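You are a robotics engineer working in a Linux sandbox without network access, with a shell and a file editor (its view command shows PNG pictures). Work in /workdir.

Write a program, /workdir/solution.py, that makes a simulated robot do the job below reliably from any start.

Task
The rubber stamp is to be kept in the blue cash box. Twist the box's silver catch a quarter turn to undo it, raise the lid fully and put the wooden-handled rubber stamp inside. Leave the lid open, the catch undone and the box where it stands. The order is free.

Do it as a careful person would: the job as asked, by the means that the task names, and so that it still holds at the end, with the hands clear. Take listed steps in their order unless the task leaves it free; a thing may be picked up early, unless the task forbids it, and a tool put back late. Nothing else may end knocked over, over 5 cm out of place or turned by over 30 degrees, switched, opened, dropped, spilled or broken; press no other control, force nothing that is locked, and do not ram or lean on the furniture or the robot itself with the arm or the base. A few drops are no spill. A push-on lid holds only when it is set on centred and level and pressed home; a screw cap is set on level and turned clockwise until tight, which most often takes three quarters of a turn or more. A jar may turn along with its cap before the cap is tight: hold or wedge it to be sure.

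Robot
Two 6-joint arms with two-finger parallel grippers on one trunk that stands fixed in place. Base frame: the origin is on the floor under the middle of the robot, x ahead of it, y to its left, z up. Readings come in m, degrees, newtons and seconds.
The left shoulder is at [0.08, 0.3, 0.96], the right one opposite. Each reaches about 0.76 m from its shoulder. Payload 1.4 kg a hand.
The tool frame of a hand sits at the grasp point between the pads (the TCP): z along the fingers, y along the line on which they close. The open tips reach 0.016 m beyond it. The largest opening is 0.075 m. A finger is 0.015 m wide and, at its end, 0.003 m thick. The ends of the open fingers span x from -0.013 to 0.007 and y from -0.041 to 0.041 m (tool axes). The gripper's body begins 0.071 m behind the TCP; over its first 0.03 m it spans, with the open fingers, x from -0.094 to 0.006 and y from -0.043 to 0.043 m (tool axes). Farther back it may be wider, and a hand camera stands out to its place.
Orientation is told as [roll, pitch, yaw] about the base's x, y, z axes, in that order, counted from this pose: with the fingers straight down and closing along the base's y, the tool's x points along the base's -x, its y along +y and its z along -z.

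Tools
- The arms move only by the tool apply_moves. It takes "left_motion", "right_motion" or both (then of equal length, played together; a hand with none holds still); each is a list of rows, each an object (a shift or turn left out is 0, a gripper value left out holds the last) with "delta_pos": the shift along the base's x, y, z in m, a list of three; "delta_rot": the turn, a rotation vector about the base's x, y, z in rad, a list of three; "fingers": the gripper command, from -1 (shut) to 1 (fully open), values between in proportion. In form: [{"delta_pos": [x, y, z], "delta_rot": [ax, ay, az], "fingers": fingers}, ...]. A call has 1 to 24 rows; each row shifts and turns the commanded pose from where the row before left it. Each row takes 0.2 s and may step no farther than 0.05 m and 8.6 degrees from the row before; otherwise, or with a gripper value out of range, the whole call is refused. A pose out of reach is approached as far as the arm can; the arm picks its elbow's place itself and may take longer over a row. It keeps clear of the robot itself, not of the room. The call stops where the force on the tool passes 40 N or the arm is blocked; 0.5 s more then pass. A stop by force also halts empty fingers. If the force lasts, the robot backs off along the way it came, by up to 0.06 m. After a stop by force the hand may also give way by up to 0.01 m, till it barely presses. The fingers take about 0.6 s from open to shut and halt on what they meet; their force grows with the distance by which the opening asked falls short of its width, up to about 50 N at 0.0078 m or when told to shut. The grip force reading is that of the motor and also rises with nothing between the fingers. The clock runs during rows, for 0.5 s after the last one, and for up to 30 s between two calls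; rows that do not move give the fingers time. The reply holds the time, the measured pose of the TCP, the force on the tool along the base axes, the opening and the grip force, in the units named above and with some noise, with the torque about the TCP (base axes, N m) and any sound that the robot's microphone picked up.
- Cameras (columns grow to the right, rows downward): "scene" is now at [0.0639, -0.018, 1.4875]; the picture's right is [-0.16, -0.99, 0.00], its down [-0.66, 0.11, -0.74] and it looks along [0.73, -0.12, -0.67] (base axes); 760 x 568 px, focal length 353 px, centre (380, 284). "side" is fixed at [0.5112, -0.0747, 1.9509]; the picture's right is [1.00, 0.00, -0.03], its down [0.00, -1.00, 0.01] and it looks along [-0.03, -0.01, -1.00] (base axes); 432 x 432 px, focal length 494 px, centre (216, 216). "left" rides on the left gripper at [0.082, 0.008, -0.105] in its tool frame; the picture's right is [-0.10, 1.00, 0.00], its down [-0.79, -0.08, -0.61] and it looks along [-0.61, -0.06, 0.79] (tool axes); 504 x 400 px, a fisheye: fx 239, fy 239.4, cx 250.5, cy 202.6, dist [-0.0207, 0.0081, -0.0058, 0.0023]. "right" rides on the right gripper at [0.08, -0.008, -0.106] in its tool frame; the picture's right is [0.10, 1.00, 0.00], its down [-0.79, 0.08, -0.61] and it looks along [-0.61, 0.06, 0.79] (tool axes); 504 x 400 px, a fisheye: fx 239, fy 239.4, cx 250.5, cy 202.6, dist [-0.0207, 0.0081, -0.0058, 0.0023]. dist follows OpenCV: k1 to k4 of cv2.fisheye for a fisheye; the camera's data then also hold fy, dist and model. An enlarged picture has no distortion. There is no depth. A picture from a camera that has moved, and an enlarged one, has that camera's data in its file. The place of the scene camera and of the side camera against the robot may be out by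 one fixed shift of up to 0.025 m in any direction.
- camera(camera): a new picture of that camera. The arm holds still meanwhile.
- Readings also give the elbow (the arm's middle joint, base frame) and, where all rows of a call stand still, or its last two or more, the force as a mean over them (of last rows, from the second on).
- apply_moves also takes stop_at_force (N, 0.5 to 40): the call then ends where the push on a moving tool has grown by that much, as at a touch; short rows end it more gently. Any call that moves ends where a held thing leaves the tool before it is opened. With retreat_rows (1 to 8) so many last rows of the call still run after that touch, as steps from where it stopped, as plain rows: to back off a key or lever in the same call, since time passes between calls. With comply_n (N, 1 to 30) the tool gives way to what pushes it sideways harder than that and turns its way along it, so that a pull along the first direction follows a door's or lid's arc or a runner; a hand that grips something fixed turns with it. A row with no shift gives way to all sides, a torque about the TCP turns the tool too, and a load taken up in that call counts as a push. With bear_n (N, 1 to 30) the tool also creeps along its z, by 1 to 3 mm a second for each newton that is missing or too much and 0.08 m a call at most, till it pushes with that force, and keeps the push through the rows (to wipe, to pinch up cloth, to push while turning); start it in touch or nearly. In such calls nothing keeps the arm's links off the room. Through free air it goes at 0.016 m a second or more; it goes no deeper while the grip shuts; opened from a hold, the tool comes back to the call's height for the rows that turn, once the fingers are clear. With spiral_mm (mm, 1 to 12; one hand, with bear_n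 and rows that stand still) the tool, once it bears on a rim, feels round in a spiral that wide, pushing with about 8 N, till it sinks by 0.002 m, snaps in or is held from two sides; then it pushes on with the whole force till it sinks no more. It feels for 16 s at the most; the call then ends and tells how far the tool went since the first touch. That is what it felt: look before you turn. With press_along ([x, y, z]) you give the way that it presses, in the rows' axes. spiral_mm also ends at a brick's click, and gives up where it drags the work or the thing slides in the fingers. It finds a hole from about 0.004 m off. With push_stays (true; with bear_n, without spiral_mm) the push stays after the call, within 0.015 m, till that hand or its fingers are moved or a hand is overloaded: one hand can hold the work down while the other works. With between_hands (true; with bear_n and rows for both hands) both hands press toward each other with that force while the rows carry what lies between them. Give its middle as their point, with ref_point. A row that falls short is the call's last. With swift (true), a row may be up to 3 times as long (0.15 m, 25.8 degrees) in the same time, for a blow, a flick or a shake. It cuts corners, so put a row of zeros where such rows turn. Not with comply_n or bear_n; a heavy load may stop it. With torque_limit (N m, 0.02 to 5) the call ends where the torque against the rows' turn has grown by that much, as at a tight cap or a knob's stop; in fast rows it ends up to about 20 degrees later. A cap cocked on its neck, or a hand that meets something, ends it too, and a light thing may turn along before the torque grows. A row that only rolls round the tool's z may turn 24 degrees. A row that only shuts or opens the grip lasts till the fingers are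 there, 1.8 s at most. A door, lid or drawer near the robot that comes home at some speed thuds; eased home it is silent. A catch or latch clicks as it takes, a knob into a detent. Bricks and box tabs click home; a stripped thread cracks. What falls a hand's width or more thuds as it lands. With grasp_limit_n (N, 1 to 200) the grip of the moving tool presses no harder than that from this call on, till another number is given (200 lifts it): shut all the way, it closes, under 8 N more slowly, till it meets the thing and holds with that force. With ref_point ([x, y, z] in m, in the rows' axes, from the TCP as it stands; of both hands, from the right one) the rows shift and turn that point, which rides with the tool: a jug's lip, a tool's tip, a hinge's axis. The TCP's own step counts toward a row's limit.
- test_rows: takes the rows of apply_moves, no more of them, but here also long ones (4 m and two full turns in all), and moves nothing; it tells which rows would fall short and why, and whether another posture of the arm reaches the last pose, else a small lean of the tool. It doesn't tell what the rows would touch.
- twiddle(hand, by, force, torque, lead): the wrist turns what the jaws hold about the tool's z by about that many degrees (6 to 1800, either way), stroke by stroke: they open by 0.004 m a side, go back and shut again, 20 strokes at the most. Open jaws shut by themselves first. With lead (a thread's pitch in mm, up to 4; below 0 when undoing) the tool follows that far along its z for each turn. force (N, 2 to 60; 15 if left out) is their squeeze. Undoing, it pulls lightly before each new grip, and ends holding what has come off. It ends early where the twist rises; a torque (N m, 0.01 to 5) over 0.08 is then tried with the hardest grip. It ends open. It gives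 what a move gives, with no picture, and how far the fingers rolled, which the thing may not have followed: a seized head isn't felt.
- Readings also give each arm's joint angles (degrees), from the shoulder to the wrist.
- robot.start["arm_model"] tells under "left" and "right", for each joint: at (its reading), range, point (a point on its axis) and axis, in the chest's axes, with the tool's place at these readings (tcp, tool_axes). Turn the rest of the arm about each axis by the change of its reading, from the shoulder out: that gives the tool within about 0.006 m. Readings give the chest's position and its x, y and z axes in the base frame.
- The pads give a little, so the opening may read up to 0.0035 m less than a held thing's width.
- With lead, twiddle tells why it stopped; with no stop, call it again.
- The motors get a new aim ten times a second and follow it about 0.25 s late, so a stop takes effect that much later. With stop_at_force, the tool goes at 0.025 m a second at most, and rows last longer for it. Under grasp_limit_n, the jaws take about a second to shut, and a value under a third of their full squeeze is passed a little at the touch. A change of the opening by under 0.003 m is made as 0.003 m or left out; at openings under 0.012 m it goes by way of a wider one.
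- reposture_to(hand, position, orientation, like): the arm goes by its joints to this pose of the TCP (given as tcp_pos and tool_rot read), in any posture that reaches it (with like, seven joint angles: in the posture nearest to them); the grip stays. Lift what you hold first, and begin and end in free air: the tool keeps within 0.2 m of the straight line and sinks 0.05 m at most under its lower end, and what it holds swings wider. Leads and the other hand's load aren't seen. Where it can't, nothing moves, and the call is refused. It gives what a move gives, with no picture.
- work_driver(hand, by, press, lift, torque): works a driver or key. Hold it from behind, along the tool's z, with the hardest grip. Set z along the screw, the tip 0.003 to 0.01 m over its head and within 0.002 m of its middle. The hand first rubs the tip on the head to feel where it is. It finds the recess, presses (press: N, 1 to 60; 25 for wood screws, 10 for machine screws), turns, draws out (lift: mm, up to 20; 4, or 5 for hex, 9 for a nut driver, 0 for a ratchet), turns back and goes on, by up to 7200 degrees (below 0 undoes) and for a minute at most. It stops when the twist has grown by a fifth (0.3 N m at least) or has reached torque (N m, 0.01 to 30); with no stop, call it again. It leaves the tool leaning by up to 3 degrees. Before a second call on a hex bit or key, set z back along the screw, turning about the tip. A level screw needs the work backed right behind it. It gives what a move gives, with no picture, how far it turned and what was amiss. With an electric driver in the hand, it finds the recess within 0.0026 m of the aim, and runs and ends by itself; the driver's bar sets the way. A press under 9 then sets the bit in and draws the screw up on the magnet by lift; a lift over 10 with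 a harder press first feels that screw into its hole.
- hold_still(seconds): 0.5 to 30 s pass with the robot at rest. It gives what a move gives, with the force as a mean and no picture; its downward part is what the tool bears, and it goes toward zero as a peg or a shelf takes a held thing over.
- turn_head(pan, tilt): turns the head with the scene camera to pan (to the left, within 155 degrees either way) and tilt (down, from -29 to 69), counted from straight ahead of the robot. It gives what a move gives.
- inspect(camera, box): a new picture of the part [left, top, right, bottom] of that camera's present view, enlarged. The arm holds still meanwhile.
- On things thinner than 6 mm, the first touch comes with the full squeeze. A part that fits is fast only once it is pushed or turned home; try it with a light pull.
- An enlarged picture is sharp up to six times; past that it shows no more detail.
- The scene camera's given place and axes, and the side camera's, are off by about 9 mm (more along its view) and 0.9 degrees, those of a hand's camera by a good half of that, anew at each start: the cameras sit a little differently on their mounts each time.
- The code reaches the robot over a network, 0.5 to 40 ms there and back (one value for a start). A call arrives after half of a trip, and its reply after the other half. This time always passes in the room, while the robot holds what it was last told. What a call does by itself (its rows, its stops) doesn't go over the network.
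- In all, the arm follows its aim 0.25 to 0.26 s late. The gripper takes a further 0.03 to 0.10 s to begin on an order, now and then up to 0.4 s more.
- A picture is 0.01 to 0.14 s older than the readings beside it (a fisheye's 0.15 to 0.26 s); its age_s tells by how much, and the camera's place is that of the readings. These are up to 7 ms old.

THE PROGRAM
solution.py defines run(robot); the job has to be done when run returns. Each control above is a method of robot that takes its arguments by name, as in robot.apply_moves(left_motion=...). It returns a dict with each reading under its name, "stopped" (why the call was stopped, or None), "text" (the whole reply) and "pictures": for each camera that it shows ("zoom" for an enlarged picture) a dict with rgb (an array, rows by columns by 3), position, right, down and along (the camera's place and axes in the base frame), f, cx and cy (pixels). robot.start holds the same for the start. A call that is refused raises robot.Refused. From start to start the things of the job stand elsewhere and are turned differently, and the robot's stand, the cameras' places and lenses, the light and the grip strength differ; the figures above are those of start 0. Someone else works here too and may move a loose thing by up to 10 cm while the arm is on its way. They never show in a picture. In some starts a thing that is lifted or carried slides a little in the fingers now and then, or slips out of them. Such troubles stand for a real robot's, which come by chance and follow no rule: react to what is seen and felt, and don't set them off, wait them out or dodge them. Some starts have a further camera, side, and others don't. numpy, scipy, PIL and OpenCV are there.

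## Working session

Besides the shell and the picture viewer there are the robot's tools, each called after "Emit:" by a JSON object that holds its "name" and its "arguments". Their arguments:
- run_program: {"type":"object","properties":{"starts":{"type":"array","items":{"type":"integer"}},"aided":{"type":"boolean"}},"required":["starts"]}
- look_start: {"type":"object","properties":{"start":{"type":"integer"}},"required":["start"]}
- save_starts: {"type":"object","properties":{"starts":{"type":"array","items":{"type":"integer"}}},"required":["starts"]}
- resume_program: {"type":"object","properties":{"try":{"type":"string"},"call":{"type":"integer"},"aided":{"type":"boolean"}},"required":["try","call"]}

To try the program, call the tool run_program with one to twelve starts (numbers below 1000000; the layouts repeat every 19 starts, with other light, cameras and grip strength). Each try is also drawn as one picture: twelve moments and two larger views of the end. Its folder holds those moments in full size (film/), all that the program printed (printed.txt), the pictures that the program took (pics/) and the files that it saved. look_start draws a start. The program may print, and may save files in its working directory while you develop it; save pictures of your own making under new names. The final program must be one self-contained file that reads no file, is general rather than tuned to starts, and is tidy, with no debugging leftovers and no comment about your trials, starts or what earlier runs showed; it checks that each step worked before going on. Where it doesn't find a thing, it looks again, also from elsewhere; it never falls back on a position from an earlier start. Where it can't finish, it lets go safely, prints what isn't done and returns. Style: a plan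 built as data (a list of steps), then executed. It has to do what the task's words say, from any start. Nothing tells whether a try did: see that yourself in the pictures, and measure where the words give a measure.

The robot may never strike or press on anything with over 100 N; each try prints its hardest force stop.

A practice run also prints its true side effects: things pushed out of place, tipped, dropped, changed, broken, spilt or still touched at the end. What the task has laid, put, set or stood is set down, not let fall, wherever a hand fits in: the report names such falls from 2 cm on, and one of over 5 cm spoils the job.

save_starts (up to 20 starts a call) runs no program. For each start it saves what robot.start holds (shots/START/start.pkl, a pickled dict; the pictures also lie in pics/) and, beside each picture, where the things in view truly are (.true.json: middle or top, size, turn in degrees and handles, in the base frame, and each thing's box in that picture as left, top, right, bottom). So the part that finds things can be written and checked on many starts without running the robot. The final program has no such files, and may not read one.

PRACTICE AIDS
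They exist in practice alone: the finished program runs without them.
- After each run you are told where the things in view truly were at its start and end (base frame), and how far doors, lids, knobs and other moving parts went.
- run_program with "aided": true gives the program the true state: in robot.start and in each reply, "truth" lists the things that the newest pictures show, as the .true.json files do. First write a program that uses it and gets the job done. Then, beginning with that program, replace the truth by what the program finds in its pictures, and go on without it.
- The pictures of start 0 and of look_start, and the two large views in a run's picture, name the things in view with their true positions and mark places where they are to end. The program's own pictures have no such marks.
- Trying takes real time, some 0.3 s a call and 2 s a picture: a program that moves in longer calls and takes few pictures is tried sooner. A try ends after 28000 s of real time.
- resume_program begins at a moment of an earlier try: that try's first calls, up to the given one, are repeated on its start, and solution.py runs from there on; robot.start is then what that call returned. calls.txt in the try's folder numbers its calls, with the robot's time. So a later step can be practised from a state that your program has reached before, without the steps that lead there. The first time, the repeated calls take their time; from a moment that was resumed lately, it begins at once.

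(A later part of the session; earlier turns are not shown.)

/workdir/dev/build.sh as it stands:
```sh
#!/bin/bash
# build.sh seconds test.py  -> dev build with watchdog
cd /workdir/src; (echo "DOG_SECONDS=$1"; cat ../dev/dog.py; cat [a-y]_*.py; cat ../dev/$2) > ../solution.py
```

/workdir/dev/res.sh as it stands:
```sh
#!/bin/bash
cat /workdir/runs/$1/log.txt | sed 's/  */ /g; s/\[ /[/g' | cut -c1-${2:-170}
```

```bash
cd /workdir; sed -n 361,710p src/f_job.py; cat src/g_run.py; cat dev/dog.py dev/trace.py
```

```text
        self.see_box(arm)
        try:
            arm.creep(plan.path(self.box, 0, 0.7 * OFF_THE_TAB), 3)
            self.see_box(arm)
            for share in (0.3, 0):
                arm.creep(plan.path(self.box, 0, share * OFF_THE_TAB), 4)
            self.touch_box([0.004, 0.004, 1.5])
            arm.grip(0, 14)
            self.follow_lid(arm, plan)
        finally:
            arm.grip(plan.opening)
            back = -0.04 * arm.tool[:3, 2] * (self.lid > 45)
            arm.slide([pose(p=share * back) @ plan.path(self.box, self.lid, share * OFF_THE_TAB) for share in (0, 0.6, 1.2)])
            self.lid = LID_OPEN if self.lid > 80 else 0
        self.find_box()

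    def follow_lid(self, arm, plan):
        box, thickness = self.box, plan.opening - 0.021
        angles = np.arange(0, LID_OPEN - 1, 4.)
        angles = angles[np.cumprod(joint_room(ik(arm, plan.path(box, angles))) > 0) > 0]
        for stretch in np.array_split(angles, 6):
            if not thickness - 0.0055 < arm.opening < plan.opening - 0.006:
                raise Trouble('the tab is not between the fingers')
            lifts = box[:3, :3] @ rot(Y, stretch) @ Z * (2.5 * np.cos(np.radians(stretch + 12)))[:, None]
            arm.slide(plan.path(box, stretch), lifts, plan.pad)
            self.lid = stretch[-1]
            if self.lid < 90 and np.linalg.norm((arm.tool - plan.path(box, self.lid))[:3, 3]) > 0.03:
                arm.slide(plan.path(box, angles[angles < self.lid][::-1]))
                self.lid = 0
                raise Trouble('the lid does not follow')

    def lid_is_up(self):
        return self.lid == LID_OPEN

    # ------------------------------------------------------------ seeing the stamp

    def over_box(self, points, cuboid=TRAY):
        return np.all(np.abs(apply(inv(self.box), points)[..., :2]) < cuboid[1, :2], -1)

    def ground(self, point):
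        """The height of what a thing at this point would rest on."""
        return TABLE_Z + self.over_box(point) * (FLOOR_OF_TRAY if self.lid else SHUT_BOX[1, 2])

    @property
    def knob(self):
        return apply(self.stamp, KNOB)

    def stamp_finder(self, view, camera, point):
        view.hide_before(apply(inv(camera), point), [(inv(camera) @ frame, part) for frame, part in hollow_box(self.box, self.lid)])
        return StampFinder(view, np.linalg.norm(point - camera[:3, 3]))

    @staticmethod
    def fit_rests(finder, camera, point, span):
        """The best of the ways the stamp can rest near a point of the ground, as a score and a pose."""
        fits = []
        for rest in RESTS:
            def place(P):
                return stand(point[0] + P[..., 0], point[1] + P[..., 1], P[..., 2], point[2]) @ rest

            upright = rest is RESTS[0]
            P, score = finder.fit(lambda P: inv(camera) @ place(P), np.array([span, span, 90 if upright else 180]))
            fits.append((score - 0.06 * (not upright), place(P)))
        return max(fits, key=lambda fit: fit[0])

    def stamp_guesses(self, view, camera, reach):
        """Up to three likely poses of the stamp in a wide picture."""
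        finder, guesses = StampFinder(view, reach), []
        for ray in view.rays(finder.hints()) @ camera[:3, :3].T:
            for level in (self.ground(self.box[:3, 3]), TABLE_Z):
                point = camera[:3, 3] + ray * (level + 0.028 - camera[2, 3]) / min(ray[2], -0.05) - 0.028 * Z
                if len(guesses) < 8 and self.ground(point) == level and 0.45 < point[0] < 0.88 and abs(point[1]) < 0.55:
                    guesses.append(self.fit_rests(finder, camera, point, 0.04))
        return [stamp for score, stamp in sorted(guesses, key=lambda guess: -guess[0])[:3] if score > 0.2]

    def refit_stamp(self, view, camera, guess):
        middle = apply(guess, 0.03 * Z)
        return self.fit_rests(self.stamp_finder(view, camera, middle), camera, np.r_[middle[:2], self.ground(middle)], 0.045)

    def look_with_hand(self, arm, points):
        self.take_arm(arm, FULL_OPENING)
        near = nearest_angles(arm, pose(tool_axes(bearing(arm, points.mean(0)), 30, 0), points.mean(0) + [-0.1, 0, 0.15]))
        self.go(arm, viewpoint(arm, near, points, self.obstacles(arm), self.clear_sight(points)))

    def confirm_stamp(self, guess):
        """Takes a close look with a hand at where the stamp seems to be."""
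        middle = apply(guess, 0.03 * Z)
        arm = self.left if middle[1] > self.box[1, 3] else self.right
        self.look_with_hand(arm, apply(guess, STAMP_POINTS))
        camera = arm.camera()
        view = arm.view(arm.lens.frame(apply(inv(camera), middle + AROUND_STAMP), 0.7))
        score, stamp = self.refit_stamp(view, camera, guess)
        self.stamp = stamp if score > STAMP_MATCH else None
        return self.stamp is not None

    def find_stamp(self):
        """Looks from the head, and then with each hand into the box and around it."""
        self.stamp = None
        for _ in self.head_turns():
            guesses = self.stamp_guesses(self.head_view(WORKTOP), self.head_camera(), 0.8)
            score, stamp = 0, None
            for guess in guesses:
                fit = self.refit_stamp(self.head_view(apply(guess, 0.03 * Z) + AROUND_STAMP), self.head_camera(), guess)
                score, stamp = fit if fit[0] > score else (score, stamp)
                if score > STAMP_MATCH and stamp[2, 2] > 0.9 and not self.misled:
                    self.stamp = stamp
                    return
            if score > 0.3 and self.confirm_stamp(stamp):
                return
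        floor = surface(block(-50, 50, -90, 90, 30, 31), 0.05)
        for shift, arm in itertools.product((0 * X, 0.19 * X, -0.2 * Y, 0.2 * Y), (self.right, self.left)):
            points = apply(self.box, floor) + shift
            self.look_with_hand(arm, points)
            view, camera = arm.view(), arm.camera()
            if any(map(self.confirm_stamp, self.stamp_guesses(view, camera, np.linalg.norm(points.mean(0) - camera[:3, 3]))[:2])):
                return
        raise Trouble('the stamp is not to be seen')

    def clear_sight(self, points, reach=0.22):
        walls = hollow_box(self.box, self.lid)
        return lambda eyes: 2 * in_sight(eyes, points, walls).mean(1) - 4 * np.abs(np.linalg.norm(eyes - points.mean(0), axis=1) - reach)

    def fit_stamp(self, arm, stamp, shift, turn, swing=0):
        """The stamp's pose in the hand's camera, close to a guess; it may have swung about the line of the pads."""
        camera = arm.camera()
        finder = self.stamp_finder(arm.view(), camera, apply(stamp, KNOB))
        M = inv(camera) @ stamp
        knob = apply(M, KNOB)
        side = unit(np.cross(knob, Y))
        axes = np.array([side, np.cross(unit(knob), side), unit(knob)])

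        def place(P):
            R = rot(arm.eye[:3, 1], P[..., 6]) @ rot(camera[2, :3], P[..., 3]) @ rot(camera[0, :3], P[..., 4]) @ rot(camera[1, :3], P[..., 5])
            return pose(p=P[..., :3] @ axes) @ turn_about(knob, R) @ M

        P, score = finder.fit(place, np.r_[shift, shift, 0.6 * shift, turn, 5, 5, swing], 2500)
        return place(P) if score > STAMP_MATCH else None

    def see_stamp(self, arm, shift):
        """Fixes the resting stamp's place against the hand. Its known height settles what the picture leaves open in depth."""
        M = self.fit_stamp(arm, self.stamp, shift, 25)
        if M is None:
            self.stamp, self.misled = None, True
            raise Trouble('the stamp is not where it was seen')
        ray = unit(arm.camera()[:3, :3] @ apply(M, KNOB))
        self.belief.take_in(lambda mean: apply(arm.camera(mean) @ M, KNOB)[2:], self.knob[2:], np.hypot(MM, 5 * MM * ray[2]))
        seen = arm.camera() @ M
        shift = apply(seen, KNOB) - self.knob
        shift -= ray * shift[2] * ray[2] / (ray[2] ** 2 + 0.04)
        self.stamp = pose(p=shift * [1, 1, 0]) @ turn_about(self.knob, rot(Z, yaw_of(seen @ inv(self.stamp)))) @ self.stamp

    def survey_stamp(self, arm, near):
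        points = apply(self.stamp, STAMP_POINTS)
        self.go(arm, viewpoint(arm, near, points, self.obstacles(arm), self.clear_sight(points)))
        self.see_stamp(arm, 0.035)

    # ------------------------------------------------------------ moving the stamp

    def has_stamp(self, arm):
        return 0.011 < arm.opening < 0.037

    def check_grip(self, swing=12):
        """Makes sure that the stamp is still held, and sees how."""
        arm = self.holder
        if not self.has_stamp(arm):
            raise Trouble('the stamp is not between the fingers')
        M = self.fit_stamp(arm, arm.tool @ self.held, 0.012, 12, swing)
        if M is not None:
            self.held = inv(arm.eye) @ M

    def pick_stamp(self, plan):
        arm, planned = self.take_arm(plan.arm, plan.opening), self.knob
        self.survey_stamp(arm, ik(arm, backed_off(plan.path(self.knob))))
        if np.linalg.norm(self.knob - planned) > 0.025:
            raise Trouble('the stamp is not where it was seen')
        self.go(arm, ik(arm, backed_off(plan.path(self.knob))), clutter=False)
        arm.creep(backed_off(plan.path(self.knob)), 2, 2 * MM)
        self.see_stamp(arm, 0.014)
        tool, upright = plan.path(self.knob), self.stamp[2, 2] > 0.9
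        tool = tool @ pose(p=(plan.score > 10) * 0.004 * Z)
        arm.creep(pose(p=-0.012 * tool[:3, 2] + 0.003 * Z) @ tool, 2, 2 * MM)
        arm.creep(tool, 5, 1.5 * MM)
        arm.grip(0, 25)
        self.holder, self.held, self.taken_at, self.stamp = arm, inv(arm.tool) @ self.stamp, arm.tool, None
        if not self.has_stamp(arm):
            raise Trouble('the fingers have missed the stamp')
        lifts = [pose(p=0.008 * Z - 0.003 * tool[:3, 2]) @ tool, backed_off(tool)] if upright else [pose(p=0.07 * Z) @ tool]
        arm.slide(lifts)
        self.check_grip(12 if upright else 100)

    def lowered(self, tool):
        """The tool's pose, moved up or down till the stamp that it holds just rests."""
        points = apply(tool @ self.held, STAMP_POINTS)
        return pose(p=(self.ground(points.mean(0)) - points[:, 2].min()) * Z) @ tool

    def set_stamp_down(self, place, height):
        """Carries the stamp to a height over the tool pose that place gives, lowers it and lets go."""
        arm = self.holder
        goal = ik(arm, pose(p=height * Z) @ self.lowered(place()))
        arm.travel(route(arm, arm.q, goal, arm.opening, self.obstacles(arm, clutter=False), apply(self.held, STAMP_POINTS)))
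        if self.over_box(arm.tool[:3, 3]):
            view = arm.view()
            view.hide(apply(arm.eye @ self.held, STAMP_POINTS), 8)
            self.see_box(arm, view)
        arm.creep(pose(p=height * Z) @ self.lowered(place()), 2, 3 * MM)
        self.check_grip()
        tool = self.lowered(place())
        arm.slide([pose(p=h * Z) @ tool for h in np.linspace(height, 0.012, 3)[1:]])
        arm.creep(pose(p=0.005 * Z) @ tool, 2, 2 * MM)
        arm.slide([pose(p=-0.006 * Z) @ tool], pace=0.6)
        self.stamp = tool @ self.held
        arm.grip(STAMP_OPENING)
        self.holder = None
        arm.slide([tool, backed_off(tool)])
        self.stamp = self.nearest_rest(self.stamp)
        self.survey_stamp(arm, arm.q)

    def nearest_rest(self, stamp):
        """The resting pose with the knob in the same place that is most like a given pose."""
        yaws = np.arange(0, 360, 3.)
        rests = np.concatenate([stand(0, 0, yaws) @ rest for rest in RESTS] + [stand(0, 0, yaws) @ rest @ stand(0, 0, 180) for rest in RESTS])
        rest, knob = rests[np.argmax(np.sum(rests[:, :3, :3] * stamp[:3, :3], (1, 2)))], apply(stamp, KNOB)
        return pose(p=np.r_[(knob - apply(rest, KNOB))[:2], self.ground(knob)]) @ rest

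    def best_pick(self, box, lid):
        return best_of(plan_pick(arm, self.stamp, self.furniture + box_parts(box, lid)) for arm in self.arms)

    def drops(self, box, arms, lean=None):
        height = self.knob[2] - self.ground(self.knob)
        plans = [plan_drop(arm, box, height, self.furniture, lean) for arm in arms]
        return [plan for plan in plans if plan.score > COMFORTABLE]

    def free_spots(self, places):
        """Some bare spots clear of the box in these places: where the knob would be, and how much room there is."""
        self.park()
        spots, room = bare_table(self.head_view(WORKTOP), self.head_camera())
        knobs = spots + (self.knob[2] - self.ground(self.knob)) * Z
        usable = (room > 0.038) & (np.linalg.norm(knobs - self.knob, axis=1) > 0.04)
        usable &= nearest(spots[:, None] + 0.03 * Z, [part for place in places for part in box_parts(place, 0)]) > 55
        chosen = np.random.default_rng(0).permutation(np.flatnonzero(usable))[:400]
        if not len(chosen):
            raise Trouble('there is no free spot for the stamp')
        return knobs[chosen], room[chosen]

    def ease_of(self, knobs, arm):
        """How readily the stamp could later be taken from each of these spots: straight into the box, or at least by this arm."""
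        around = self.furniture + box_parts(self.home, LID_OPEN)
        ways = [(arm, (38, 0), 10)] + [(arm, lean, 14) for lean in FLAT_LEANS]
        ways += [(drop.arm, drop.pad, 10 * np.linalg.norm(knobs - drop.path(self.home)[:3, 3], axis=1)) for drop in self.drops(self.home, self.arms)]
        return np.max([np.minimum(reach_knobs(arm, knobs, lean, around)[0], 14) - cost for arm, lean, cost in ways], 0)

    def relay_stamp(self, places=(), plans=(), hindrance=lambda stamp: 0):
        """Moves the stamp to a bare spot from which a hand can best take it into the box.

        It has to leave room for the box in further places, and should be out of the way of the plans.
        """
        def planner(_, box, __):
            return self.best_pick(box, self.lid)

        first = self.make_room(planner, lambda: self.nearest_place(planner, start=self.box), 'the stamp')
        knobs, room = self.free_spots([self.box, self.home, *places])
        gaps = np.full(len(knobs), 100.)
        for plan in plans:
            centres, radii = arm_balls(plan.arm, ik(plan.arm, plan.tools), plan.opening, 5)
            gaps = np.minimum(gaps, nearest(centres - knobs[:, None, None], [(pose(), AROUND_KNOB)], radii).min(1))
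        merits = self.ease_of(knobs, first.arm) + 100 * np.minimum(room, 0.07) + np.minimum(gaps, 35) / 5 + gaps / 20
        around, ways = self.furniture + box_parts(self.box, self.lid), []
        for pick in [first] + [plan_pick(first.arm, self.stamp, around, lean) for lean in FLAT_LEANS]:
            margins, yaws = reach_knobs(pick.arm, knobs, pick.pad, around)
            far = np.linalg.norm(knobs - self.knob, axis=1) * (10 + abs(pick.pad[1]))
            ways += [(merits[k] + 3 * min(margins[k] - 8, 0) - far[k] - 2 * (pick is not first), k, pick, yaws[k])
                     for k in np.flatnonzero(margins > FEASIBLE) if pick is first or pick.score > COMFORTABLE]
        tried = []
        for _, k, pick, yaw in sorted(ways, key=lambda way: -way[0]):
            if len(tried) < 10 and all(way[0] > 0 and np.linalg.norm(knobs[k] - knobs[way[1]]) > 0.05 for way in tried):
                tool = tool_at(tool_axes(yaw, *pick.pad), KNOB_PAD, knobs[k])
                tried.append((0 if gaps[k] > 35 else hindrance(tool @ inv(pick.path(self.knob)) @ self.stamp), k, pick, tool))
        if not tried:
            raise Trouble('there is no free spot for the stamp')
        _, _, pick, tool = min(tried, key=lambda way: way[0])
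        self.pick_stamp(pick)
        self.set_stamp_down(lambda: tool, 0.02)

    def clear_the_way(self):
        """Moves the stamp first if it is in the way of the work on the box, or awkward to take once the lid is up."""
        if self.stamp is None:
            self.find_stamp()
        place, around = self.catch_place(stamp=False), self.around(stamp=False)
        slides = [] if self.box_is_at(place) else [(self.home, place), (place, self.home)]

        def work(around):
            swivels = [plan for slide in slides for plan in plan_swivel(self.arms, *slide, 0, around)]
            return [plan_catch(self.arms, place, around), plan_lid(self.arms, place, around)] + swivels

        def hindrance(stamp):
            return max(min(free.score - 1.5, COMFORTABLE) - plan.score for plan, free in zip(work(around + stamp_parts(stamp)), freely))

        freely, later = work(around), self.best_pick(self.home, LID_OPEN)
        places = [between(self.home, place, share) for share in (0.3, 0.6, 1)]
        hit = slides and nearest(apply(self.stamp, STAMP_POINTS), [part for box in places for part in box_parts(box, 0)]) < 15
        if hit or later.score < 10 or abs(later.pad[1]) > 15 or hindrance(self.stamp) > 0:
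            self.relay_stamp(places, freely, hindrance)
        self.way_is_clear = True

    def put_stamp_inside(self):
        """Takes the stamp into the box with one hand if it can, else to a spot from which it can."""
        if self.stamp is None:
            self.find_stamp()
        if self.stamp_is_inside():
            return
        around, pick = self.furniture + box_parts(self.box, self.lid), self.best_pick(self.box, self.lid)
        ways = [(plan_pick(drop.arm, self.stamp, around, drop.pad), drop) for drop in self.drops(self.box, self.arms)]
        ways += [(pick, drop) for drop in self.drops(self.box, [pick.arm], pick.pad) if abs(pick.pad[1]) < 30]
        ways = [way for way in ways if way[0].score > COMFORTABLE]
        if not ways:
            return self.relay_stamp()
        pick, drop = max(ways, key=lambda way: min(way[0].score, way[1].score))
        arm = self.take_arm(pick.arm, pick.opening)
        self.survey_box(arm, ik(arm, pose(p=OVER_THE_RIM * Z) @ drop.path(self.box)))
        self.pick_stamp(pick)
        self.set_stamp_down(lambda: drop.path(self.box), OVER_THE_RIM)

    def stamp_is_inside(self):
        if self.stamp is None or self.lid == 0:
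            return False
        return self.over_box(apply(self.stamp, STAMP_POINTS), TRAY + 0.004).all()

    # ------------------------------------------------------------ after trouble

    def let_go(self):
        """Sets down what a hand may still hold, and draws both arms back."""
        arm = self.holder
        if arm is not None and self.has_stamp(arm):
            self.set_stamp_down(lambda: self.taken_at, 0.02)
        elif arm is not None:
            self.holder = None
            arm.grip(STAMP_OPENING)
        self.park()

    def recover(self):
        self.let_go()
        if self.box_found:
            self.find_box()


# ---------------------------------------------------------------- the plan

Step = namedtuple('Step', 'name act done tries needs')


def build_plan():
    """Each step has a check of its own, and is tried till that passes, once the checks that it needs have passed."""
    box_found, stamp_found = (lambda job: job.box_found), (lambda job: job.stamp is not None)
    return [
        Step('raise the hands and check their cameras', Job.raise_hands, Job.hands_ready, 2, []),
        Step('find the cash box', Job.find_box, box_found, 2, []),
        Step('measure where it stands', Job.measure_box, lambda job: job.box_measured, 2, [box_found]),
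        Step('find the stamp', Job.find_stamp, stamp_found, 1, [box_found]),
        Step('clear the way', Job.clear_the_way, lambda job: job.way_is_clear, 4, [box_found, stamp_found]),
        Step('undo the catch', Job.undo_catch, Job.catch_is_undone, 6, [box_found]),
        Step('raise the lid', Job.raise_lid, Job.lid_is_up, 5, [Job.catch_is_undone]),
        Step('leave the box where it stood', Job.put_box_back, Job.box_is_back, 4, [box_found]),
        Step('put the stamp inside', Job.put_stamp_inside, Job.stamp_is_inside, 10, [Job.lid_is_up]),
    ]


def attempt(job, act):
    try:
        act(job)
        return True
    except (Trouble, job.robot.Refused) as trouble:
        print('Trouble:', trouble)
        return False


def run(robot):
    job, plan = Job(robot), build_plan()
    for _ in range(2):
        for step in plan:
            for _ in range(step.tries if all(need(job) for need in step.needs) else 0):
                if not step.done(job) and not attempt(job, step.act):
                    attempt(job, Job.recover)
        attempt(job, Job.recover)
        undone = [step.name for step in plan[5:] if not step.done(job)]
        if not undone:
            print('Done: the catch is undone, the lid is up and the stamp is in the box.')
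            return
    print('Not done:', '; '.join(undone))
import os as _os, threading as _th
def _bark():
    import faulthandler, sys
    sys.stdout.write('WATCHDOG\n'); sys.stdout.flush(); faulthandler.dump_traceback(file=sys.stdout); _os._exit(3)
_t = _th.Timer(DOG_SECONDS, _bark); _t.daemon = True; _t.start()


# ---- development tracing
import builtins, time, pickle, traceback
np.set_printoptions(precision=1,suppress=True,linewidth=200,floatmode='fixed')
_f=open("log.txt","w"); TR={}; LAST={}; DEPTH=[0]; JOB=[]
def print(*a,**k):
    if a and a[0]=='Trouble:': LAST['tr']=LAST.get('tr',0)+1; return
    builtins.print(' '*DEPTH[0]+'#%d'%LAST.get('n',0),*a,file=_f,flush=True,**k)
class Abort(BaseException): pass
T0=time.time(); MAXTR=7
class Spy:
    def __init__(s,r): s.r=r; s.start=r.start; s.Refused=r.Refused; s.note(r.start); LAST['n']=0
    def note(s,r):
        TR.update({t['name']:t for t in r.get('truth',[])})
        for l in r.get('text','').split('\n'):
            if any(w in l for w in ('sound','heard','microphone','out of reach')) and r is not s.start: print('TEXT',l[:150])
    def __getattr__(s,n):
        def f(**k):
            if time.time()-T0>DOG_SECONDS-200 or LAST.get('tr',0)>MAXTR: raise Abort()
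            LAST['n']+=1; r=getattr(s.r,n)(**k); s.note(r)
            if r.get('stopped'): print('STOPPED',r['stopped'][:70])
            return r
        return f
def tbox():
    b=TR['cash box']; d=np.array(TR['cash box lid']['pivot'])-TR['cash box catch']['pivot']
    return stand(*b['centre'][:2],np.degrees(np.arctan2(d[1],d[0])),0.9)
def tstate():
    if 'cash box catch' not in TR or 'cash box' not in TR: return ''
    st=TR.get('rubber stamp',{})
    return 'T[c%.0f l%.0f box %s %.0f st %s t%s]'%(TR['cash box catch']['now'],TR['cash box lid']['now'],TR['cash box']['centre'][:2],TR['cash box']['yaw'],st.get('centre'),st.get('tilt'))
def wrap(cls,name,info=None):
    f=getattr(cls,name)
    def g(s,*a,**k):
        t=time.time(); DEPTH[0]+=1
        try: r=f(s,*a,**k)
        except Trouble as e:
            DEPTH[0]-=1
            if not getattr(e,'told',0): print(name,'!',e); e.told=1
            raise
        DEPTH[0]-=1; txt=info(s,r,*a) if info else tstate()
        if txt or not info: print(name,txt,'%.0fs'%(time.time()-t) if time.time()-t>8 else '')
        return r
    setattr(cls,name,g)
for n in ('recover','find_box'): wrap(Job,n,lambda s,r:'')
for n in ('swivel','undo_catch','raise_lid','follow_lid','relay_stamp','clear_the_way','put_stamp_inside'): wrap(Job,n)
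wrap(Job,'pick_stamp',lambda s,r,p:'%s score %.1f lean %s op %.1f %s'%(p.arm.hand,p.score,p.pad,s.holder.opening*1e3,tstate()))
wrap(Job,'spot_box',lambda s,r:'%s %s %.1f lid %.0f'%(r,s.box[:2,3]*1e3,yaw_of(s.box),s.lid))
wrap(Job,'find_stamp',lambda s,r:'%s up %.1f'%(s.knob*1e3,s.stamp[2,2]))
wrap(Job,'see_catch',lambda s,r,*a:'%s %s'%(s.catch,tstate()))
wrap(Job,'see_stamp',lambda s,r,a,sh:'%.2f %s %s'%(LAST['fit'],s.knob*1e3,TR.get('rubber stamp',{}).get('centre')))
wrap(Job,'check_grip',lambda s,r,*a:'%.2f knob %s up %.2f op %.1f'%(LAST['fit'],apply(s.held,KNOB)*1e3,(s.holder.tool@s.held)[2,2],s.holder.opening*1e3))
wrap(Job,'nearest_place',lambda s,r,*a:'%.0f %s'%(yaw_of(inv(s.home)@r),(r-s.home)[:2,3]*1e3))
wrap(Job,'refit_stamp',lambda s,r,*a:'%.2f %s up %.1f'%(r[0],apply(r[1],KNOB)*1e3,r[1][2,2]))
_fit=StampFinder.fit
def fit(s,*a,**k):
    r=_fit(s,*a,**k); LAST['fit']=r[1]; return r
StampFinder.fit=fit
_fe=fit_edges
def fit_edges(*a):
    r=_fe(*a); LAST['share']=r[2]; return r
_sb=Job.see_box
def see_box(s,arm,view=None):
    before=apply(inv(s.box)@arm.tool,TIP_Z*Z); r=_sb(s,arm,view); after=apply(inv(s.box)@arm.tool,TIP_Z*Z)
    print('see_box',arm.hand[0],r,'%.2f'%LAST['share'],'tip',after*1e3,'moved',(after-before)*1e3); return r
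Job.see_box=see_box
_cr=Arm.creep
def creep(s,tool,*a):
    _cr(s,tool,*a); e=(s.tool-tool)[:3,3]*1e3
    if np.linalg.norm(e)>3: print('creep off',e,'q3 %.0f'%s.q[2])
Arm.creep=creep
_run=run
def run(robot):
    try: _run(Spy(robot))
    except Abort: print('ABORT')
    except Exception: print(traceback.format_exc()); raise
    print('END',tstate(),'%.0fs cpu %.0fs'%(time.time()-T0,time.process_time()))
_sl=Arm.slide
def slide(s,tools,forces=None,pad=TIP_Z*Z,pace=1.5):
    _sl(s,tools,forces,pad,pace)
    if forces is not None and JOB:
        B=inv(JOB[0].box); print('press',apply(B@tools[-1],pad)*1e3,'off',(apply(B@s.tool,pad)-apply(B@tools[-1],pad))*1e3,'c%.0f l%.0f'%(TR['cash box catch']['now'],TR['cash box lid']['now']) if 'cash box catch' in TR else '', TR.get('cash box',{}).get('centre',[0,0])[:2])
Arm.slide=slide
_ji=Job.__init__
def ji(s,r): _ji(s,r); JOB.append(s)
Job.__init__=ji
wrap(Job,'measure_box',lambda s,r:'%s %.1f %s edge %.3f'%(s.box[:2,3]*1e3,yaw_of(s.box),[a.error for a in s.arms],s.furniture[2][0][0,3]))
wrap(Job,'make_room',lambda s,r,*a:'%s %.1f %s %.0f'%(a[2],r.score,r.arm.hand,r.opening*1e3))
wrap(Job,'tell_front',lambda s,r,*a:'%.1f yaw %.0f'%(s.front_votes,yaw_of(s.box)))
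_gr=Arm.grip
def grip(s,o,n=200):
    _gr(s,o,n)
    if n!=200: print('grip %.1f'%(s.opening*1e3))
Arm.grip=grip
_dr=drive
def drive(paths,pace=6.5):
    def lead(tag):
        for a,p in paths.items():
            d=difference(fk(a.nominal,a.command(p[-1])),a.read_pose)
            if np.linalg.norm(d[:3])>0.045 or tag: print('lead',tag,a.hand[0],'%.0f mm %.0f deg'%(np.linalg.norm(d[:3])*1e3,np.degrees(np.linalg.norm(d[3:]))),a.command(p[-1])-a.q)
    try: _dr(paths,pace)
    except Trouble: lead('STOP'); raise
    lead('')
    if len(paths)==2 and pace<2 and 'cash box' in TR:
        print('both',*[apply(inv(tbox())@a.tool,TIP_Z*Z)*1e3 for a in paths],TR['cash box']['centre'][:2],TR['cash box']['yaw'])
_ca=catch_angle; CA=[]
def catch_angle(v,M):
    CA.append((v.rgb.astype(np.uint8),v.focal,v.centre,v.hidden>0,M,TR.get('cash box catch',{}).get('now'))); pickle.dump(CA,open('ca.pkl','wb')); return _ca(v,M)
```

```bash
cd /workdir; sed -n 40,100p src/c_view.py; ls runs | tail -12; for r in runs/031*; do echo == $r; ./dev/res.sh $(basename $r) 135 | grep -E "False|!|swivel|STOP|TEXT|make_room|END"; done
```

```text
        return np.concatenate([m / r * np.sin(angle), np.cos(angle)], -1)

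    @staticmethod
    def at(image, pixels):
        return map_coordinates(image, [pixels[..., 1], pixels[..., 0]], order=1, mode='nearest')

    def shows(self, pixels):
        size = np.array(self.light.shape[::-1])
        inside = np.all((pixels > 3) & (pixels < size - 4), -1) & (self.at(self.hidden, pixels) < 0.1)
        if self.fisheye is not None:
            inside &= np.linalg.norm(pixels - self.centre, axis=-1) < size[0] / 2 - 5
        return inside

    def leeway(self):
        """A function that tells how many pixels points in the camera's frame lie inside the usable picture."""
        pad = 300
        usable = np.pad(self.shows(np.indices(self.light.shape)[::-1].transpose(1, 2, 0)), pad).astype(np.uint8)
        depth = cv2.distanceTransform(usable, cv2.DIST_L2, 3) - cv2.distanceTransform(1 - usable, cv2.DIST_L2, 3)
        return lambda points: self.at(depth, pad + self.project(unit(points) + np.maximum(-unit(points), 0) * Z))

    def frame(self, points, grow=0.55):
        """The part of the picture to enlarge for points in the camera's frame."""
        pixels, size = self.project(points), np.array(self.light.shape[::-1])
        half = np.clip(np.max(np.ptp(pixels, axis=0) / size) * grow + 0.01, 0.08, 0.5) * size
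        middle = np.clip((pixels.min(0) + pixels.max(0)) / 2, half, size - half)
        return np.r_[middle - half, middle + half]

    def hull(self, points, scale=1):
        return cv2.convexHull(np.round(np.clip(self.project(points) * scale, -4000, 4000)).astype(np.int32))

    def hide(self, points, grow):
        """Marks what lies behind a convex body (points in the camera's frame) as unseen."""
        points = points[points[:, 2] > 0.01]
        if len(points) > 2:
            hull = self.hull(points)
            cv2.fillConvexPoly(self.hidden, hull, 1)
            cv2.polylines(self.hidden, [hull], True, 1, 2 * grow)

    def hide_before(self, point, obstacles):
        """Hides those obstacles that may stand between the camera and a point, all in the camera's frame."""
        for frame, (low, high) in obstacles:
            both = apply(inv(frame), [point, np.zeros(3)])
            if not np.any((both < low).all(0) | (both > high).all(0)):
                self.hide(apply(frame, surface(np.array([low, high]), 0.03)), 2)


def take_picture(robot, camera, zoom=None):
    if zoom is None:
        return View(robot.camera(camera=camera)['pictures'][camera])
    return View(robot.inspect(camera=camera, box=[int(v) for v in zoom])['pictures']['zoom'])


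def cuboid_edges(cuboid, step=0.005, margin=0.004):
    """Points along the twelve edges, each with its tangent and the normals of the two faces there."""
    rows, axes = [], np.eye(3)
    for a, i, j in ((0, 1, 2), (1, 2, 0), (2, 0, 1)):
        for t in np.arange(cuboid[0, a] + margin, cuboid[1, a] - 0.75 * margin, step):
            for u, v in itertools.product((0, 1), repeat=2):
                point = t * axes[a] + cuboid[u, i] * axes[i] + cuboid[v, j] * axes[j]
                rows.append([point, axes[a], (2 * u - 1) * axes[i], (2 * v - 1) * axes[j]])
    return np.array(rows)
029_start29
029_start30
029_start31
029_start34
030_start35
030_start36
030_start37
030_start50
031_start49
031_start55
031_start56
031_start69
== runs/031_start49
 #27 make_room the stamp 7.7 right 60 
 #88 swivel T[c0 l-0 box [0.555, 0.111] -141 st [0.72, -0.247, 0.939] t0] 86s
 #88 make_room the catch 7.6 left 75 90s
 #115 make_room the lid 9.0 left 27 
 #158 see_box r False 0.66 tip [66.1 159.8 40.6] moved [0.0 -0.1 0.2]
#172 swivel T[c90 l105 box [0.547, 0.097] -176 st [0.72, -0.247, 0.939] t0] 53s
#210 END T[c90 l105 box [0.547, 0.097] -176 st [0.579, 0.039, 0.943] t0] 535s cpu 61s
== runs/031_start55
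 #27 make_room the catch 12.5 left 0 
 #55 make_room the lid 6.2 left 75 
#116 END T[c90 l105 box [0.587, 0.086] -6 st [0.583, 0.082, 0.943] t0] 267s cpu 25s
== runs/031_start56
 #26 make_room the stamp 14.0 right 60 
 #87 swivel T[c0 l-0 box [0.592, -0.137] -139 st [0.785, -0.383, 0.939] t0] 96s
 #87 make_room the catch 4.2 left 75 100s
 #117 make_room the lid 9.4 left 27 
#176 swivel T[c84 l105 box [0.587, -0.138] 172 st [0.785, -0.383, 0.939] t0] 89s
 #176 make_room the stamp 10.2 right 60 
#242 END T[c84 l105 box [0.587, -0.138] 172 st [0.578, -0.173, 0.943] t0] 737s cpu 126s
== runs/031_start69
 #27 make_room the stamp 14.0 right 60 
 #77 see_box r False 0.61 tip [3.1 161.7 36.2] moved [0.0 -0.0 0.1]
 #90 swivel T[c0 l-0 box [0.592, 0.086] -137 st [0.748, -0.219, 0.939] t0] 91s
 #90 make_room the catch 7.5 left 75 95s
 #116 make_room the lid 9.4 left 27 
#169 swivel T[c90 l105 box [0.588, 0.088] -167 st [0.748, -0.219, 0.939] t0] 76s
#205 END T[c90 l105 box [0.588, 0.088] -167 st [0.614, 0.012, 0.943] t0] 608s cpu 104s
```

```bash
cd /workdir/dev; ./build.sh 2400 trace.py; cd ..; python3 -c "import ast;ast.parse(open('solution.py').read())"
```

```text
(no output)
```

Emit:
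{"name": "run_program", "arguments": {"starts": [59,61,65,66,71,58], "aided": true}}

```text
start 59: the program ran to its end; ended at 370 s after 212 calls; force stops 0; side effects: none; picture: runs/032_start59/film.png
truly, at the start (base frame, m): cash box catch middle [0.687, 0.049, 0.937], turned to 0.0 degrees (shut 0.0, open 90.0); cash box lid middle [0.595, 0.063, 0.976], turned to -0.0 degrees (shut 0.0, open 105.0); rubber stamp middle [0.803, -0.102, 0.939], turned -62.0 degrees; cash box middle [0.591, 0.061, 0.927], turned 174.0 degrees; stock card middle [0.57, 0.34, 0.9], turned -90.0 degrees; top side drawer unit drawer middle [0.712, 0.15, 0.773], slid to 0.0 (shut 0.0, open 0.475); ink pad middle [0.76, 0.25, 0.908], turned 0.0 degrees; coin middle [0.78, -0.24, 0.901], turned 60.0 degrees; coin middle [0.78, -0.2, 0.901], turned 30.0 degrees; coin middle [0.78, -0.16, 0.901], turned 0.0 degrees; microfibre cloth middle [0.701, -0.579, 0.903], its own corners [[0.531, -0.745, 0.903], [0.855, -0.747, 0.904], [0.863, -0.424, 0.903], [0.54, -0.422, 0.905]], 100% lying open; second side drawer unit drawer middle [0.712, 0.15, 0.619], slid to 0.0 (shut 0.0, open 0.475); side cupboard door middle [0.515, -0.452, 0.485], turned to 0.0 degrees (shut 0.0, open 108.0)
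truly, at the end (base frame, m): cash box catch middle [0.691, 0.036, 0.927], turned to 90.0 degrees (shut 0.0, open 90.0); cash box lid middle [0.469, 0.081, 1.038], turned to 105.0 degrees (shut 0.0, open 105.0); rubber stamp middle [0.583, 0.019, 0.943], turned -28.0 degrees; cash box middle [0.597, 0.058, 0.927], turned 171.0 degrees; stock card middle [0.57, 0.34, 0.9], turned -90.0 degrees
truly, parts that move: cash box catch turns from 0 (shut) to 90 (open) degrees: 0 at the start, 0 to 90 on the way, 90 at the end; cash box lid turns from 0 (shut) to 105 (open) degrees: -0 at the start, -0 to 105 on the way, 105 at the end; top side drawer unit drawer slides from 0 (shut) to 475 (open) mm: 0 at the start, 0 to 0 on the way, 0 at the end; second side drawer unit drawer slides from 0 (shut) to 475 (open) mm: 0 at the start, 0 to 0 on the way, 0 at the end; side cupboard door turns from 0 (shut) to 108 (open) degrees: 0 at the start, 0 to 0 on the way, 0 at the end; stapler arm turns from 0 (shut) to 9 (open) degrees: -0 at the start, -0 to -0 on the way, -0 at the end

start 61: the program ran to its end; ended at 500 s after 299 calls; force stops 1, the hardest at 40 N; side effects: cash box was pushed out of place; picture: runs/032_start61/film.png
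truly, at the start (base frame, m): cash box catch middle [0.769, 0.175, 0.937], turned to 0.0 degrees (shut 0.0, open 90.0); cash box lid middle [0.706, 0.107, 0.976], turned to -0.0 degrees (shut 0.0, open 105.0); rubber stamp middle [0.591, -0.117, 0.939], turned -76.0 degrees; cash box middle [0.706, 0.102, 0.927], turned -129.0 degrees; stock card middle [0.57, 0.44, 0.9], turned -90.0 degrees; top side drawer unit drawer middle [0.712, 0.25, 0.773], slid to 0.0 (shut 0.0, open 0.475); microfibre cloth middle [0.701, -0.479, 0.903], its own corners [[0.531, -0.645, 0.903], [0.855, -0.647, 0.904], [0.863, -0.324, 0.903], [0.54, -0.322, 0.905]], 100% lying open; ink pad middle [0.76, 0.35, 0.908], turned 0.0 degrees; coin middle [0.78, -0.14, 0.901], turned 60.0 degrees; side cupboard door middle [0.515, -0.352, 0.485], turned to 0.0 degrees (shut 0.0, open 108.0); second side drawer unit drawer middle [0.712, 0.25, 0.619], slid to 0.0 (shut 0.0, open 0.475); coin middle [0.78, -0.1, 0.901], turned 30.0 degrees
truly, at the end (base frame, m): cash box catch middle [0.684, 0.2, 0.93], turned to 72.8 degrees (shut 0.0, open 90.0); cash box lid middle [0.695, 0.108, 0.976], turned to -0.0 degrees (shut 0.0, open 105.0); rubber stamp middle [0.586, -0.272, 0.939], turned -92.0 degrees; cash box middle [0.699, 0.104, 0.927], turned -77.0 degrees; coin middle [0.78, -0.06, 0.901], turned 0.0 degrees; coin middle [0.78, -0.1, 0.901], turned 30.0 degrees; coin middle [0.78, -0.14, 0.901], turned 60.0 degrees; ink pad middle [0.76, 0.35, 0.908], turned 0.0 degrees; top side drawer unit drawer middle [0.712, 0.25, 0.773], slid to 0.0 (shut 0.0, open 0.475); stock card middle [0.57, 0.44, 0.9], turned -90.0 degrees; gift box middle [0.95, -0.17, 0.948], turned -90.0 degrees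; box lid middle [0.95, -0.17, 0.997], turned -90.0 degrees; second side drawer unit drawer middle [0.712, 0.25, 0.619], slid to 0.0 (shut 0.0, open 0.475); stapler arm middle [0.981, 0.33, 0.941], turned to -0.0 degrees (shut 0.0, open 9.0); stapler middle [0.98, 0.33, 0.916], turned 5.0 degrees
truly, parts that move: cash box catch turns from 0 (shut) to 90 (open) degrees: 0 at the start, 0 to 72.8 on the way, 72.8 at the end; cash box lid turns from 0 (shut) to 105 (open) degrees: -0 at the start, -0 to -0 on the way, -0 at the end; top side drawer unit drawer slides from 0 (shut) to 475 (open) mm: 0 at the start, 0 to 0 on the way, 0 at the end; side cupboard door turns from 0 (shut) to 108 (open) degrees: 0 at the start, 0 to 0 on the way, 0 at the end; second side drawer unit drawer slides from 0 (shut) to 475 (open) mm: 0 at the start, 0 to 0 on the way, 0 at the end; stapler arm turns from 0 (shut) to 9 (open) degrees: -0 at the start, -0 to -0 on the way, -0 at the end

start 65: the program ran to its end; ended at 337 s after 209 calls; force stops 0; side effects: none; picture: runs/032_start65/film.png
truly, at the start (base frame, m): cash box catch middle [0.568, 0.047, 0.937], turned to 0.0 degrees (shut 0.0, open 90.0); cash box lid middle [0.565, -0.045, 0.976], turned to -0.0 degrees (shut 0.0, open 105.0); rubber stamp middle [0.782, -0.091, 0.939], turned -41.0 degrees; cash box middle [0.568, -0.049, 0.927], turned -89.0 degrees; stock card middle [0.57, 0.34, 0.9], turned -90.0 degrees; top side drawer unit drawer middle [0.712, 0.15, 0.773], slid to 0.0 (shut 0.0, open 0.475); ink pad middle [0.76, 0.25, 0.908], turned 0.0 degrees; coin middle [0.78, -0.24, 0.901], turned 60.0 degrees; coin middle [0.78, -0.2, 0.901], turned 30.0 degrees; coin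 middle [0.78, -0.16, 0.901], turned 0.0 degrees; microfibre cloth middle [0.701, -0.579, 0.903], its own corners [[0.531, -0.745, 0.903], [0.855, -0.747, 0.904], [0.863, -0.424, 0.903], [0.54, -0.422, 0.905]], 100% lying open; second side drawer unit drawer middle [0.712, 0.15, 0.619], slid to 0.0 (shut 0.0, open 0.475); side cupboard door middle [0.515, -0.452, 0.485], turned to 0.0 degrees (shut 0.0, open 108.0)
truly, at the end (base frame, m): cash box catch middle [0.562, 0.043, 0.927], turned to 90.0 degrees (shut 0.0, open 90.0); cash box lid middle [0.581, -0.183, 1.038], turned to 105.0 degrees (shut 0.0, open 105.0); rubber stamp middle [0.554, -0.053, 0.943], turned -60.0 degrees; cash box middle [0.567, -0.053, 0.927], turned -83.0 degrees; stock card middle [0.57, 0.34, 0.9], turned -90.0 degrees; microfibre cloth middle [0.701, -0.579, 0.903], its own corners [[0.531, -0.745, 0.903], [0.855, -0.747, 0.904], [0.863, -0.424, 0.903], [0.54, -0.422, 0.905]], 100% lying open
truly, parts that move: cash box catch turns from 0 (shut) to 90 (open) degrees: 0 at the start, 0 to 90 on the way, 90 at the end; cash box lid turns from 0 (shut) to 105 (open) degrees: -0 at the start, -0 to 105 on the way, 105 at the end; top side drawer unit drawer slides from 0 (shut) to 475 (open) mm: 0 at the start, 0 to 0 on the way, 0 at the end; second side drawer unit drawer slides from 0 (shut) to 475 (open) mm: 0 at the start, 0 to 0 on the way, 0 at the end; side cupboard door turns from 0 (shut) to 108 (open) degrees: 0 at the start, 0 to 0 on the way, 0 at the end; stapler arm turns from 0 (shut) to 9 (open) degrees: -0 at the start, -0 to -0 on the way, -0 at the end

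start 66: the program ran to its end; ended at 406 s after 226 calls; force stops 0; side effects: none; picture: runs/032_start66/film.png
truly, at the start (base frame, m): cash box catch middle [0.678, -0.038, 0.937], turned to 0.0 degrees (shut 0.0, open 90.0); cash box lid middle [0.589, -0.063, 0.976], turned to -0.0 degrees (shut 0.0, open 105.0); rubber stamp middle [0.708, -0.31, 0.939], turned -100.0 degrees; cash box middle [0.586, -0.067, 0.927], turned -161.0 degrees; stock card middle [0.57, 0.34, 0.9], turned -90.0 degrees; top side drawer unit drawer middle [0.712, 0.15, 0.773], slid to 0.0 (shut 0.0, open 0.475); ink pad middle [0.76, 0.25, 0.908], turned 0.0 degrees; coin middle [0.78, -0.24, 0.901], turned 60.0 degrees; coin middle [0.78, -0.2, 0.901], turned 30.0 degrees; coin middle [0.78, -0.16, 0.901], turned 0.0 degrees; microfibre cloth middle [0.701, -0.579, 0.903], its own corners [[0.531, -0.745, 0.903], [0.855, -0.747, 0.904], [0.863, -0.424, 0.903], [0.54, -0.422, 0.905]], 100% lying open; second side drawer unit drawer middle [0.712, 0.15, 0.619], slid to 0.0 (shut 0.0, open 0.475); side cupboard door middle [0.515, -0.452, 0.485], turned to 0.0 degrees (shut 0.0, open 108.0)
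truly, at the end (base frame, m): cash box catch middle [0.676, -0.041, 0.927], turned to 90.0 degrees (shut 0.0, open 90.0); cash box lid middle [0.46, -0.109, 1.038], turned to 105.0 degrees (shut 0.0, open 105.0); rubber stamp middle [0.564, -0.052, 0.943], turned -92.0 degrees; cash box middle [0.583, -0.067, 0.927], turned -160.0 degrees; stock card middle [0.57, 0.34, 0.9], turned -90.0 degrees
truly, parts that move: cash box catch turns from 0 (shut) to 90 (open) degrees: 0 at the start, 0 to 90 on the way, 90 at the end; cash box lid turns from 0 (shut) to 105 (open) degrees: -0 at the start, -0 to 105 on the way, 105 at the end; top side drawer unit drawer slides from 0 (shut) to 475 (open) mm: 0 at the start, 0 to 0 on the way, 0 at the end; second side drawer unit drawer slides from 0 (shut) to 475 (open) mm: 0 at the start, 0 to 0 on the way, 0 at the end; side cupboard door turns from 0 (shut) to 108 (open) degrees: 0 at the start, 0 to 0 on the way, 0 at the end; stapler arm turns from 0 (shut) to 9 (open) degrees: -0 at the start, -0 to -0 on the way, -0 at the end

start 71: the program ran to its end; ended at 300 s after 177 calls; force stops 0; side effects: none; picture: runs/032_start71/film.png
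truly, at the start (base frame, m): cash box catch middle [0.652, 0.06, 0.937], turned to 0.0 degrees (shut 0.0, open 90.0); cash box lid middle [0.564, 0.089, 0.976], turned to -0.0 degrees (shut 0.0, open 105.0); rubber stamp middle [0.66, -0.282, 0.939], turned 96.0 degrees; cash box middle [0.559, 0.087, 0.927], turned 165.0 degrees; stock card middle [0.57, 0.34, 0.9], turned -90.0 degrees; top side drawer unit drawer middle [0.712, 0.15, 0.773], slid to 0.0 (shut 0.0, open 0.475); ink pad middle [0.76, 0.25, 0.908], turned 0.0 degrees; coin middle [0.78, -0.24, 0.901], turned 60.0 degrees; coin middle [0.78, -0.2, 0.901], turned 30.0 degrees; coin middle [0.78, -0.16, 0.901], turned 0.0 degrees; microfibre cloth middle [0.701, -0.579, 0.903], its own corners [[0.531, -0.745, 0.903], [0.855, -0.747, 0.904], [0.863, -0.424, 0.903], [0.54, -0.422, 0.905]], 100% lying open; side cupboard door middle [0.515, -0.452, 0.485], turned to 0.0 degrees (shut 0.0, open 108.0); second side drawer unit drawer middle [0.712, 0.15, 0.619], slid to 0.0 (shut 0.0, open 0.475)
truly, at the end (base frame, m): cash box catch middle [0.654, 0.046, 0.927], turned to 90.0 degrees (shut 0.0, open 90.0); cash box lid middle [0.44, 0.121, 1.038], turned to 105.0 degrees (shut 0.0, open 105.0); rubber stamp middle [0.553, 0.064, 0.943], turned 151.0 degrees; cash box middle [0.563, 0.08, 0.927], turned 163.0 degrees; stock card middle [0.57, 0.34, 0.9], turned -90.0 degrees; microfibre cloth middle [0.701, -0.579, 0.903], its own corners [[0.531, -0.745, 0.903], [0.855, -0.747, 0.904], [0.863, -0.424, 0.903], [0.54, -0.422, 0.905]], 100% lying open
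truly, parts that move: cash box catch turns from 0 (shut) to 90 (open) degrees: 0 at the start, 0 to 90 on the way, 90 at the end; cash box lid turns from 0 (shut) to 105 (open) degrees: -0 at the start, -0 to 105 on the way, 105 at the end; top side drawer unit drawer slides from 0 (shut) to 475 (open) mm: 0 at the start, 0 to 0 on the way, 0 at the end; side cupboard door turns from 0 (shut) to 108 (open) degrees: 0 at the start, 0 to 0 on the way, 0 at the end; second side drawer unit drawer slides from 0 (shut) to 475 (open) mm: 0 at the start, 0 to 0 on the way, 0 at the end; stapler arm turns from 0 (shut) to 9 (open) degrees: -0 at the start, -0 to -0 on the way, -0 at the end

start 58: the program ran to its end; ended at 205 s after 148 calls; force stops 0; side effects: none; picture: runs/032_start58/film.png
truly, at the start (base frame, m): cash box catch middle [0.736, 0.214, 0.937], turned to 0.0 degrees (shut 0.0, open 90.0); cash box lid middle [0.69, 0.134, 0.976], turned to -0.0 degrees (shut 0.0, open 105.0); rubber stamp middle [0.699, -0.207, 0.939], turned 31.0 degrees; cash box middle [0.691, 0.129, 0.927], turned -117.0 degrees; stock card middle [0.57, 0.44, 0.9], turned -90.0 degrees; top side drawer unit drawer middle [0.712, 0.25, 0.773], slid to 0.0 (shut 0.0, open 0.475); microfibre cloth middle [0.701, -0.479, 0.903], its own corners [[0.531, -0.645, 0.903], [0.855, -0.647, 0.904], [0.863, -0.324, 0.903], [0.54, -0.322, 0.905]], 100% lying open; ink pad middle [0.76, 0.35, 0.908], turned 0.0 degrees; coin middle [0.78, -0.14, 0.901], turned 60.0 degrees; second side drawer unit drawer middle [0.712, 0.25, 0.619], slid to 0.0 (shut 0.0, open 0.475); side cupboard door middle [0.515, -0.352, 0.485], turned to 0.0 degrees (shut 0.0, open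 108.0); coin middle [0.78, -0.1, 0.901], turned 30.0 degrees
truly, at the end (base frame, m): cash box catch middle [0.735, 0.21, 0.927], turned to 90.0 degrees (shut 0.0, open 90.0); cash box lid middle [0.631, 0.008, 1.038], turned to 105.0 degrees (shut 0.0, open 105.0); rubber stamp middle [0.656, 0.122, 0.943], turned 47.0 degrees; cash box middle [0.688, 0.125, 0.927], turned -115.0 degrees; stock card middle [0.57, 0.44, 0.9], turned -90.0 degrees; microfibre cloth middle [0.701, -0.479, 0.903], its own corners [[0.531, -0.645, 0.903], [0.855, -0.647, 0.904], [0.863, -0.324, 0.903], [0.54, -0.322, 0.905]], 100% lying open
truly, parts that move: cash box catch turns from 0 (shut) to 90 (open) degrees: 0 at the start, 0 to 90 on the way, 90 at the end; cash box lid turns from 0 (shut) to 105 (open) degrees: -0 at the start, -0 to 105 on the way, 105 at the end; top side drawer unit drawer slides from 0 (shut) to 475 (open) mm: 0 at the start, 0 to 0 on the way, 0 at the end; second side drawer unit drawer slides from 0 (shut) to 475 (open) mm: 0 at the start, 0 to 0 on the way, 0 at the end; side cupboard door turns from 0 (shut) to 108 (open) degrees: 0 at the start, 0 to 0 on the way, 0 at the end; stapler arm turns from 0 (shut) to 9 (open) degrees: -0 at the start, -0 to -0 on the way, -0 at the end
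```

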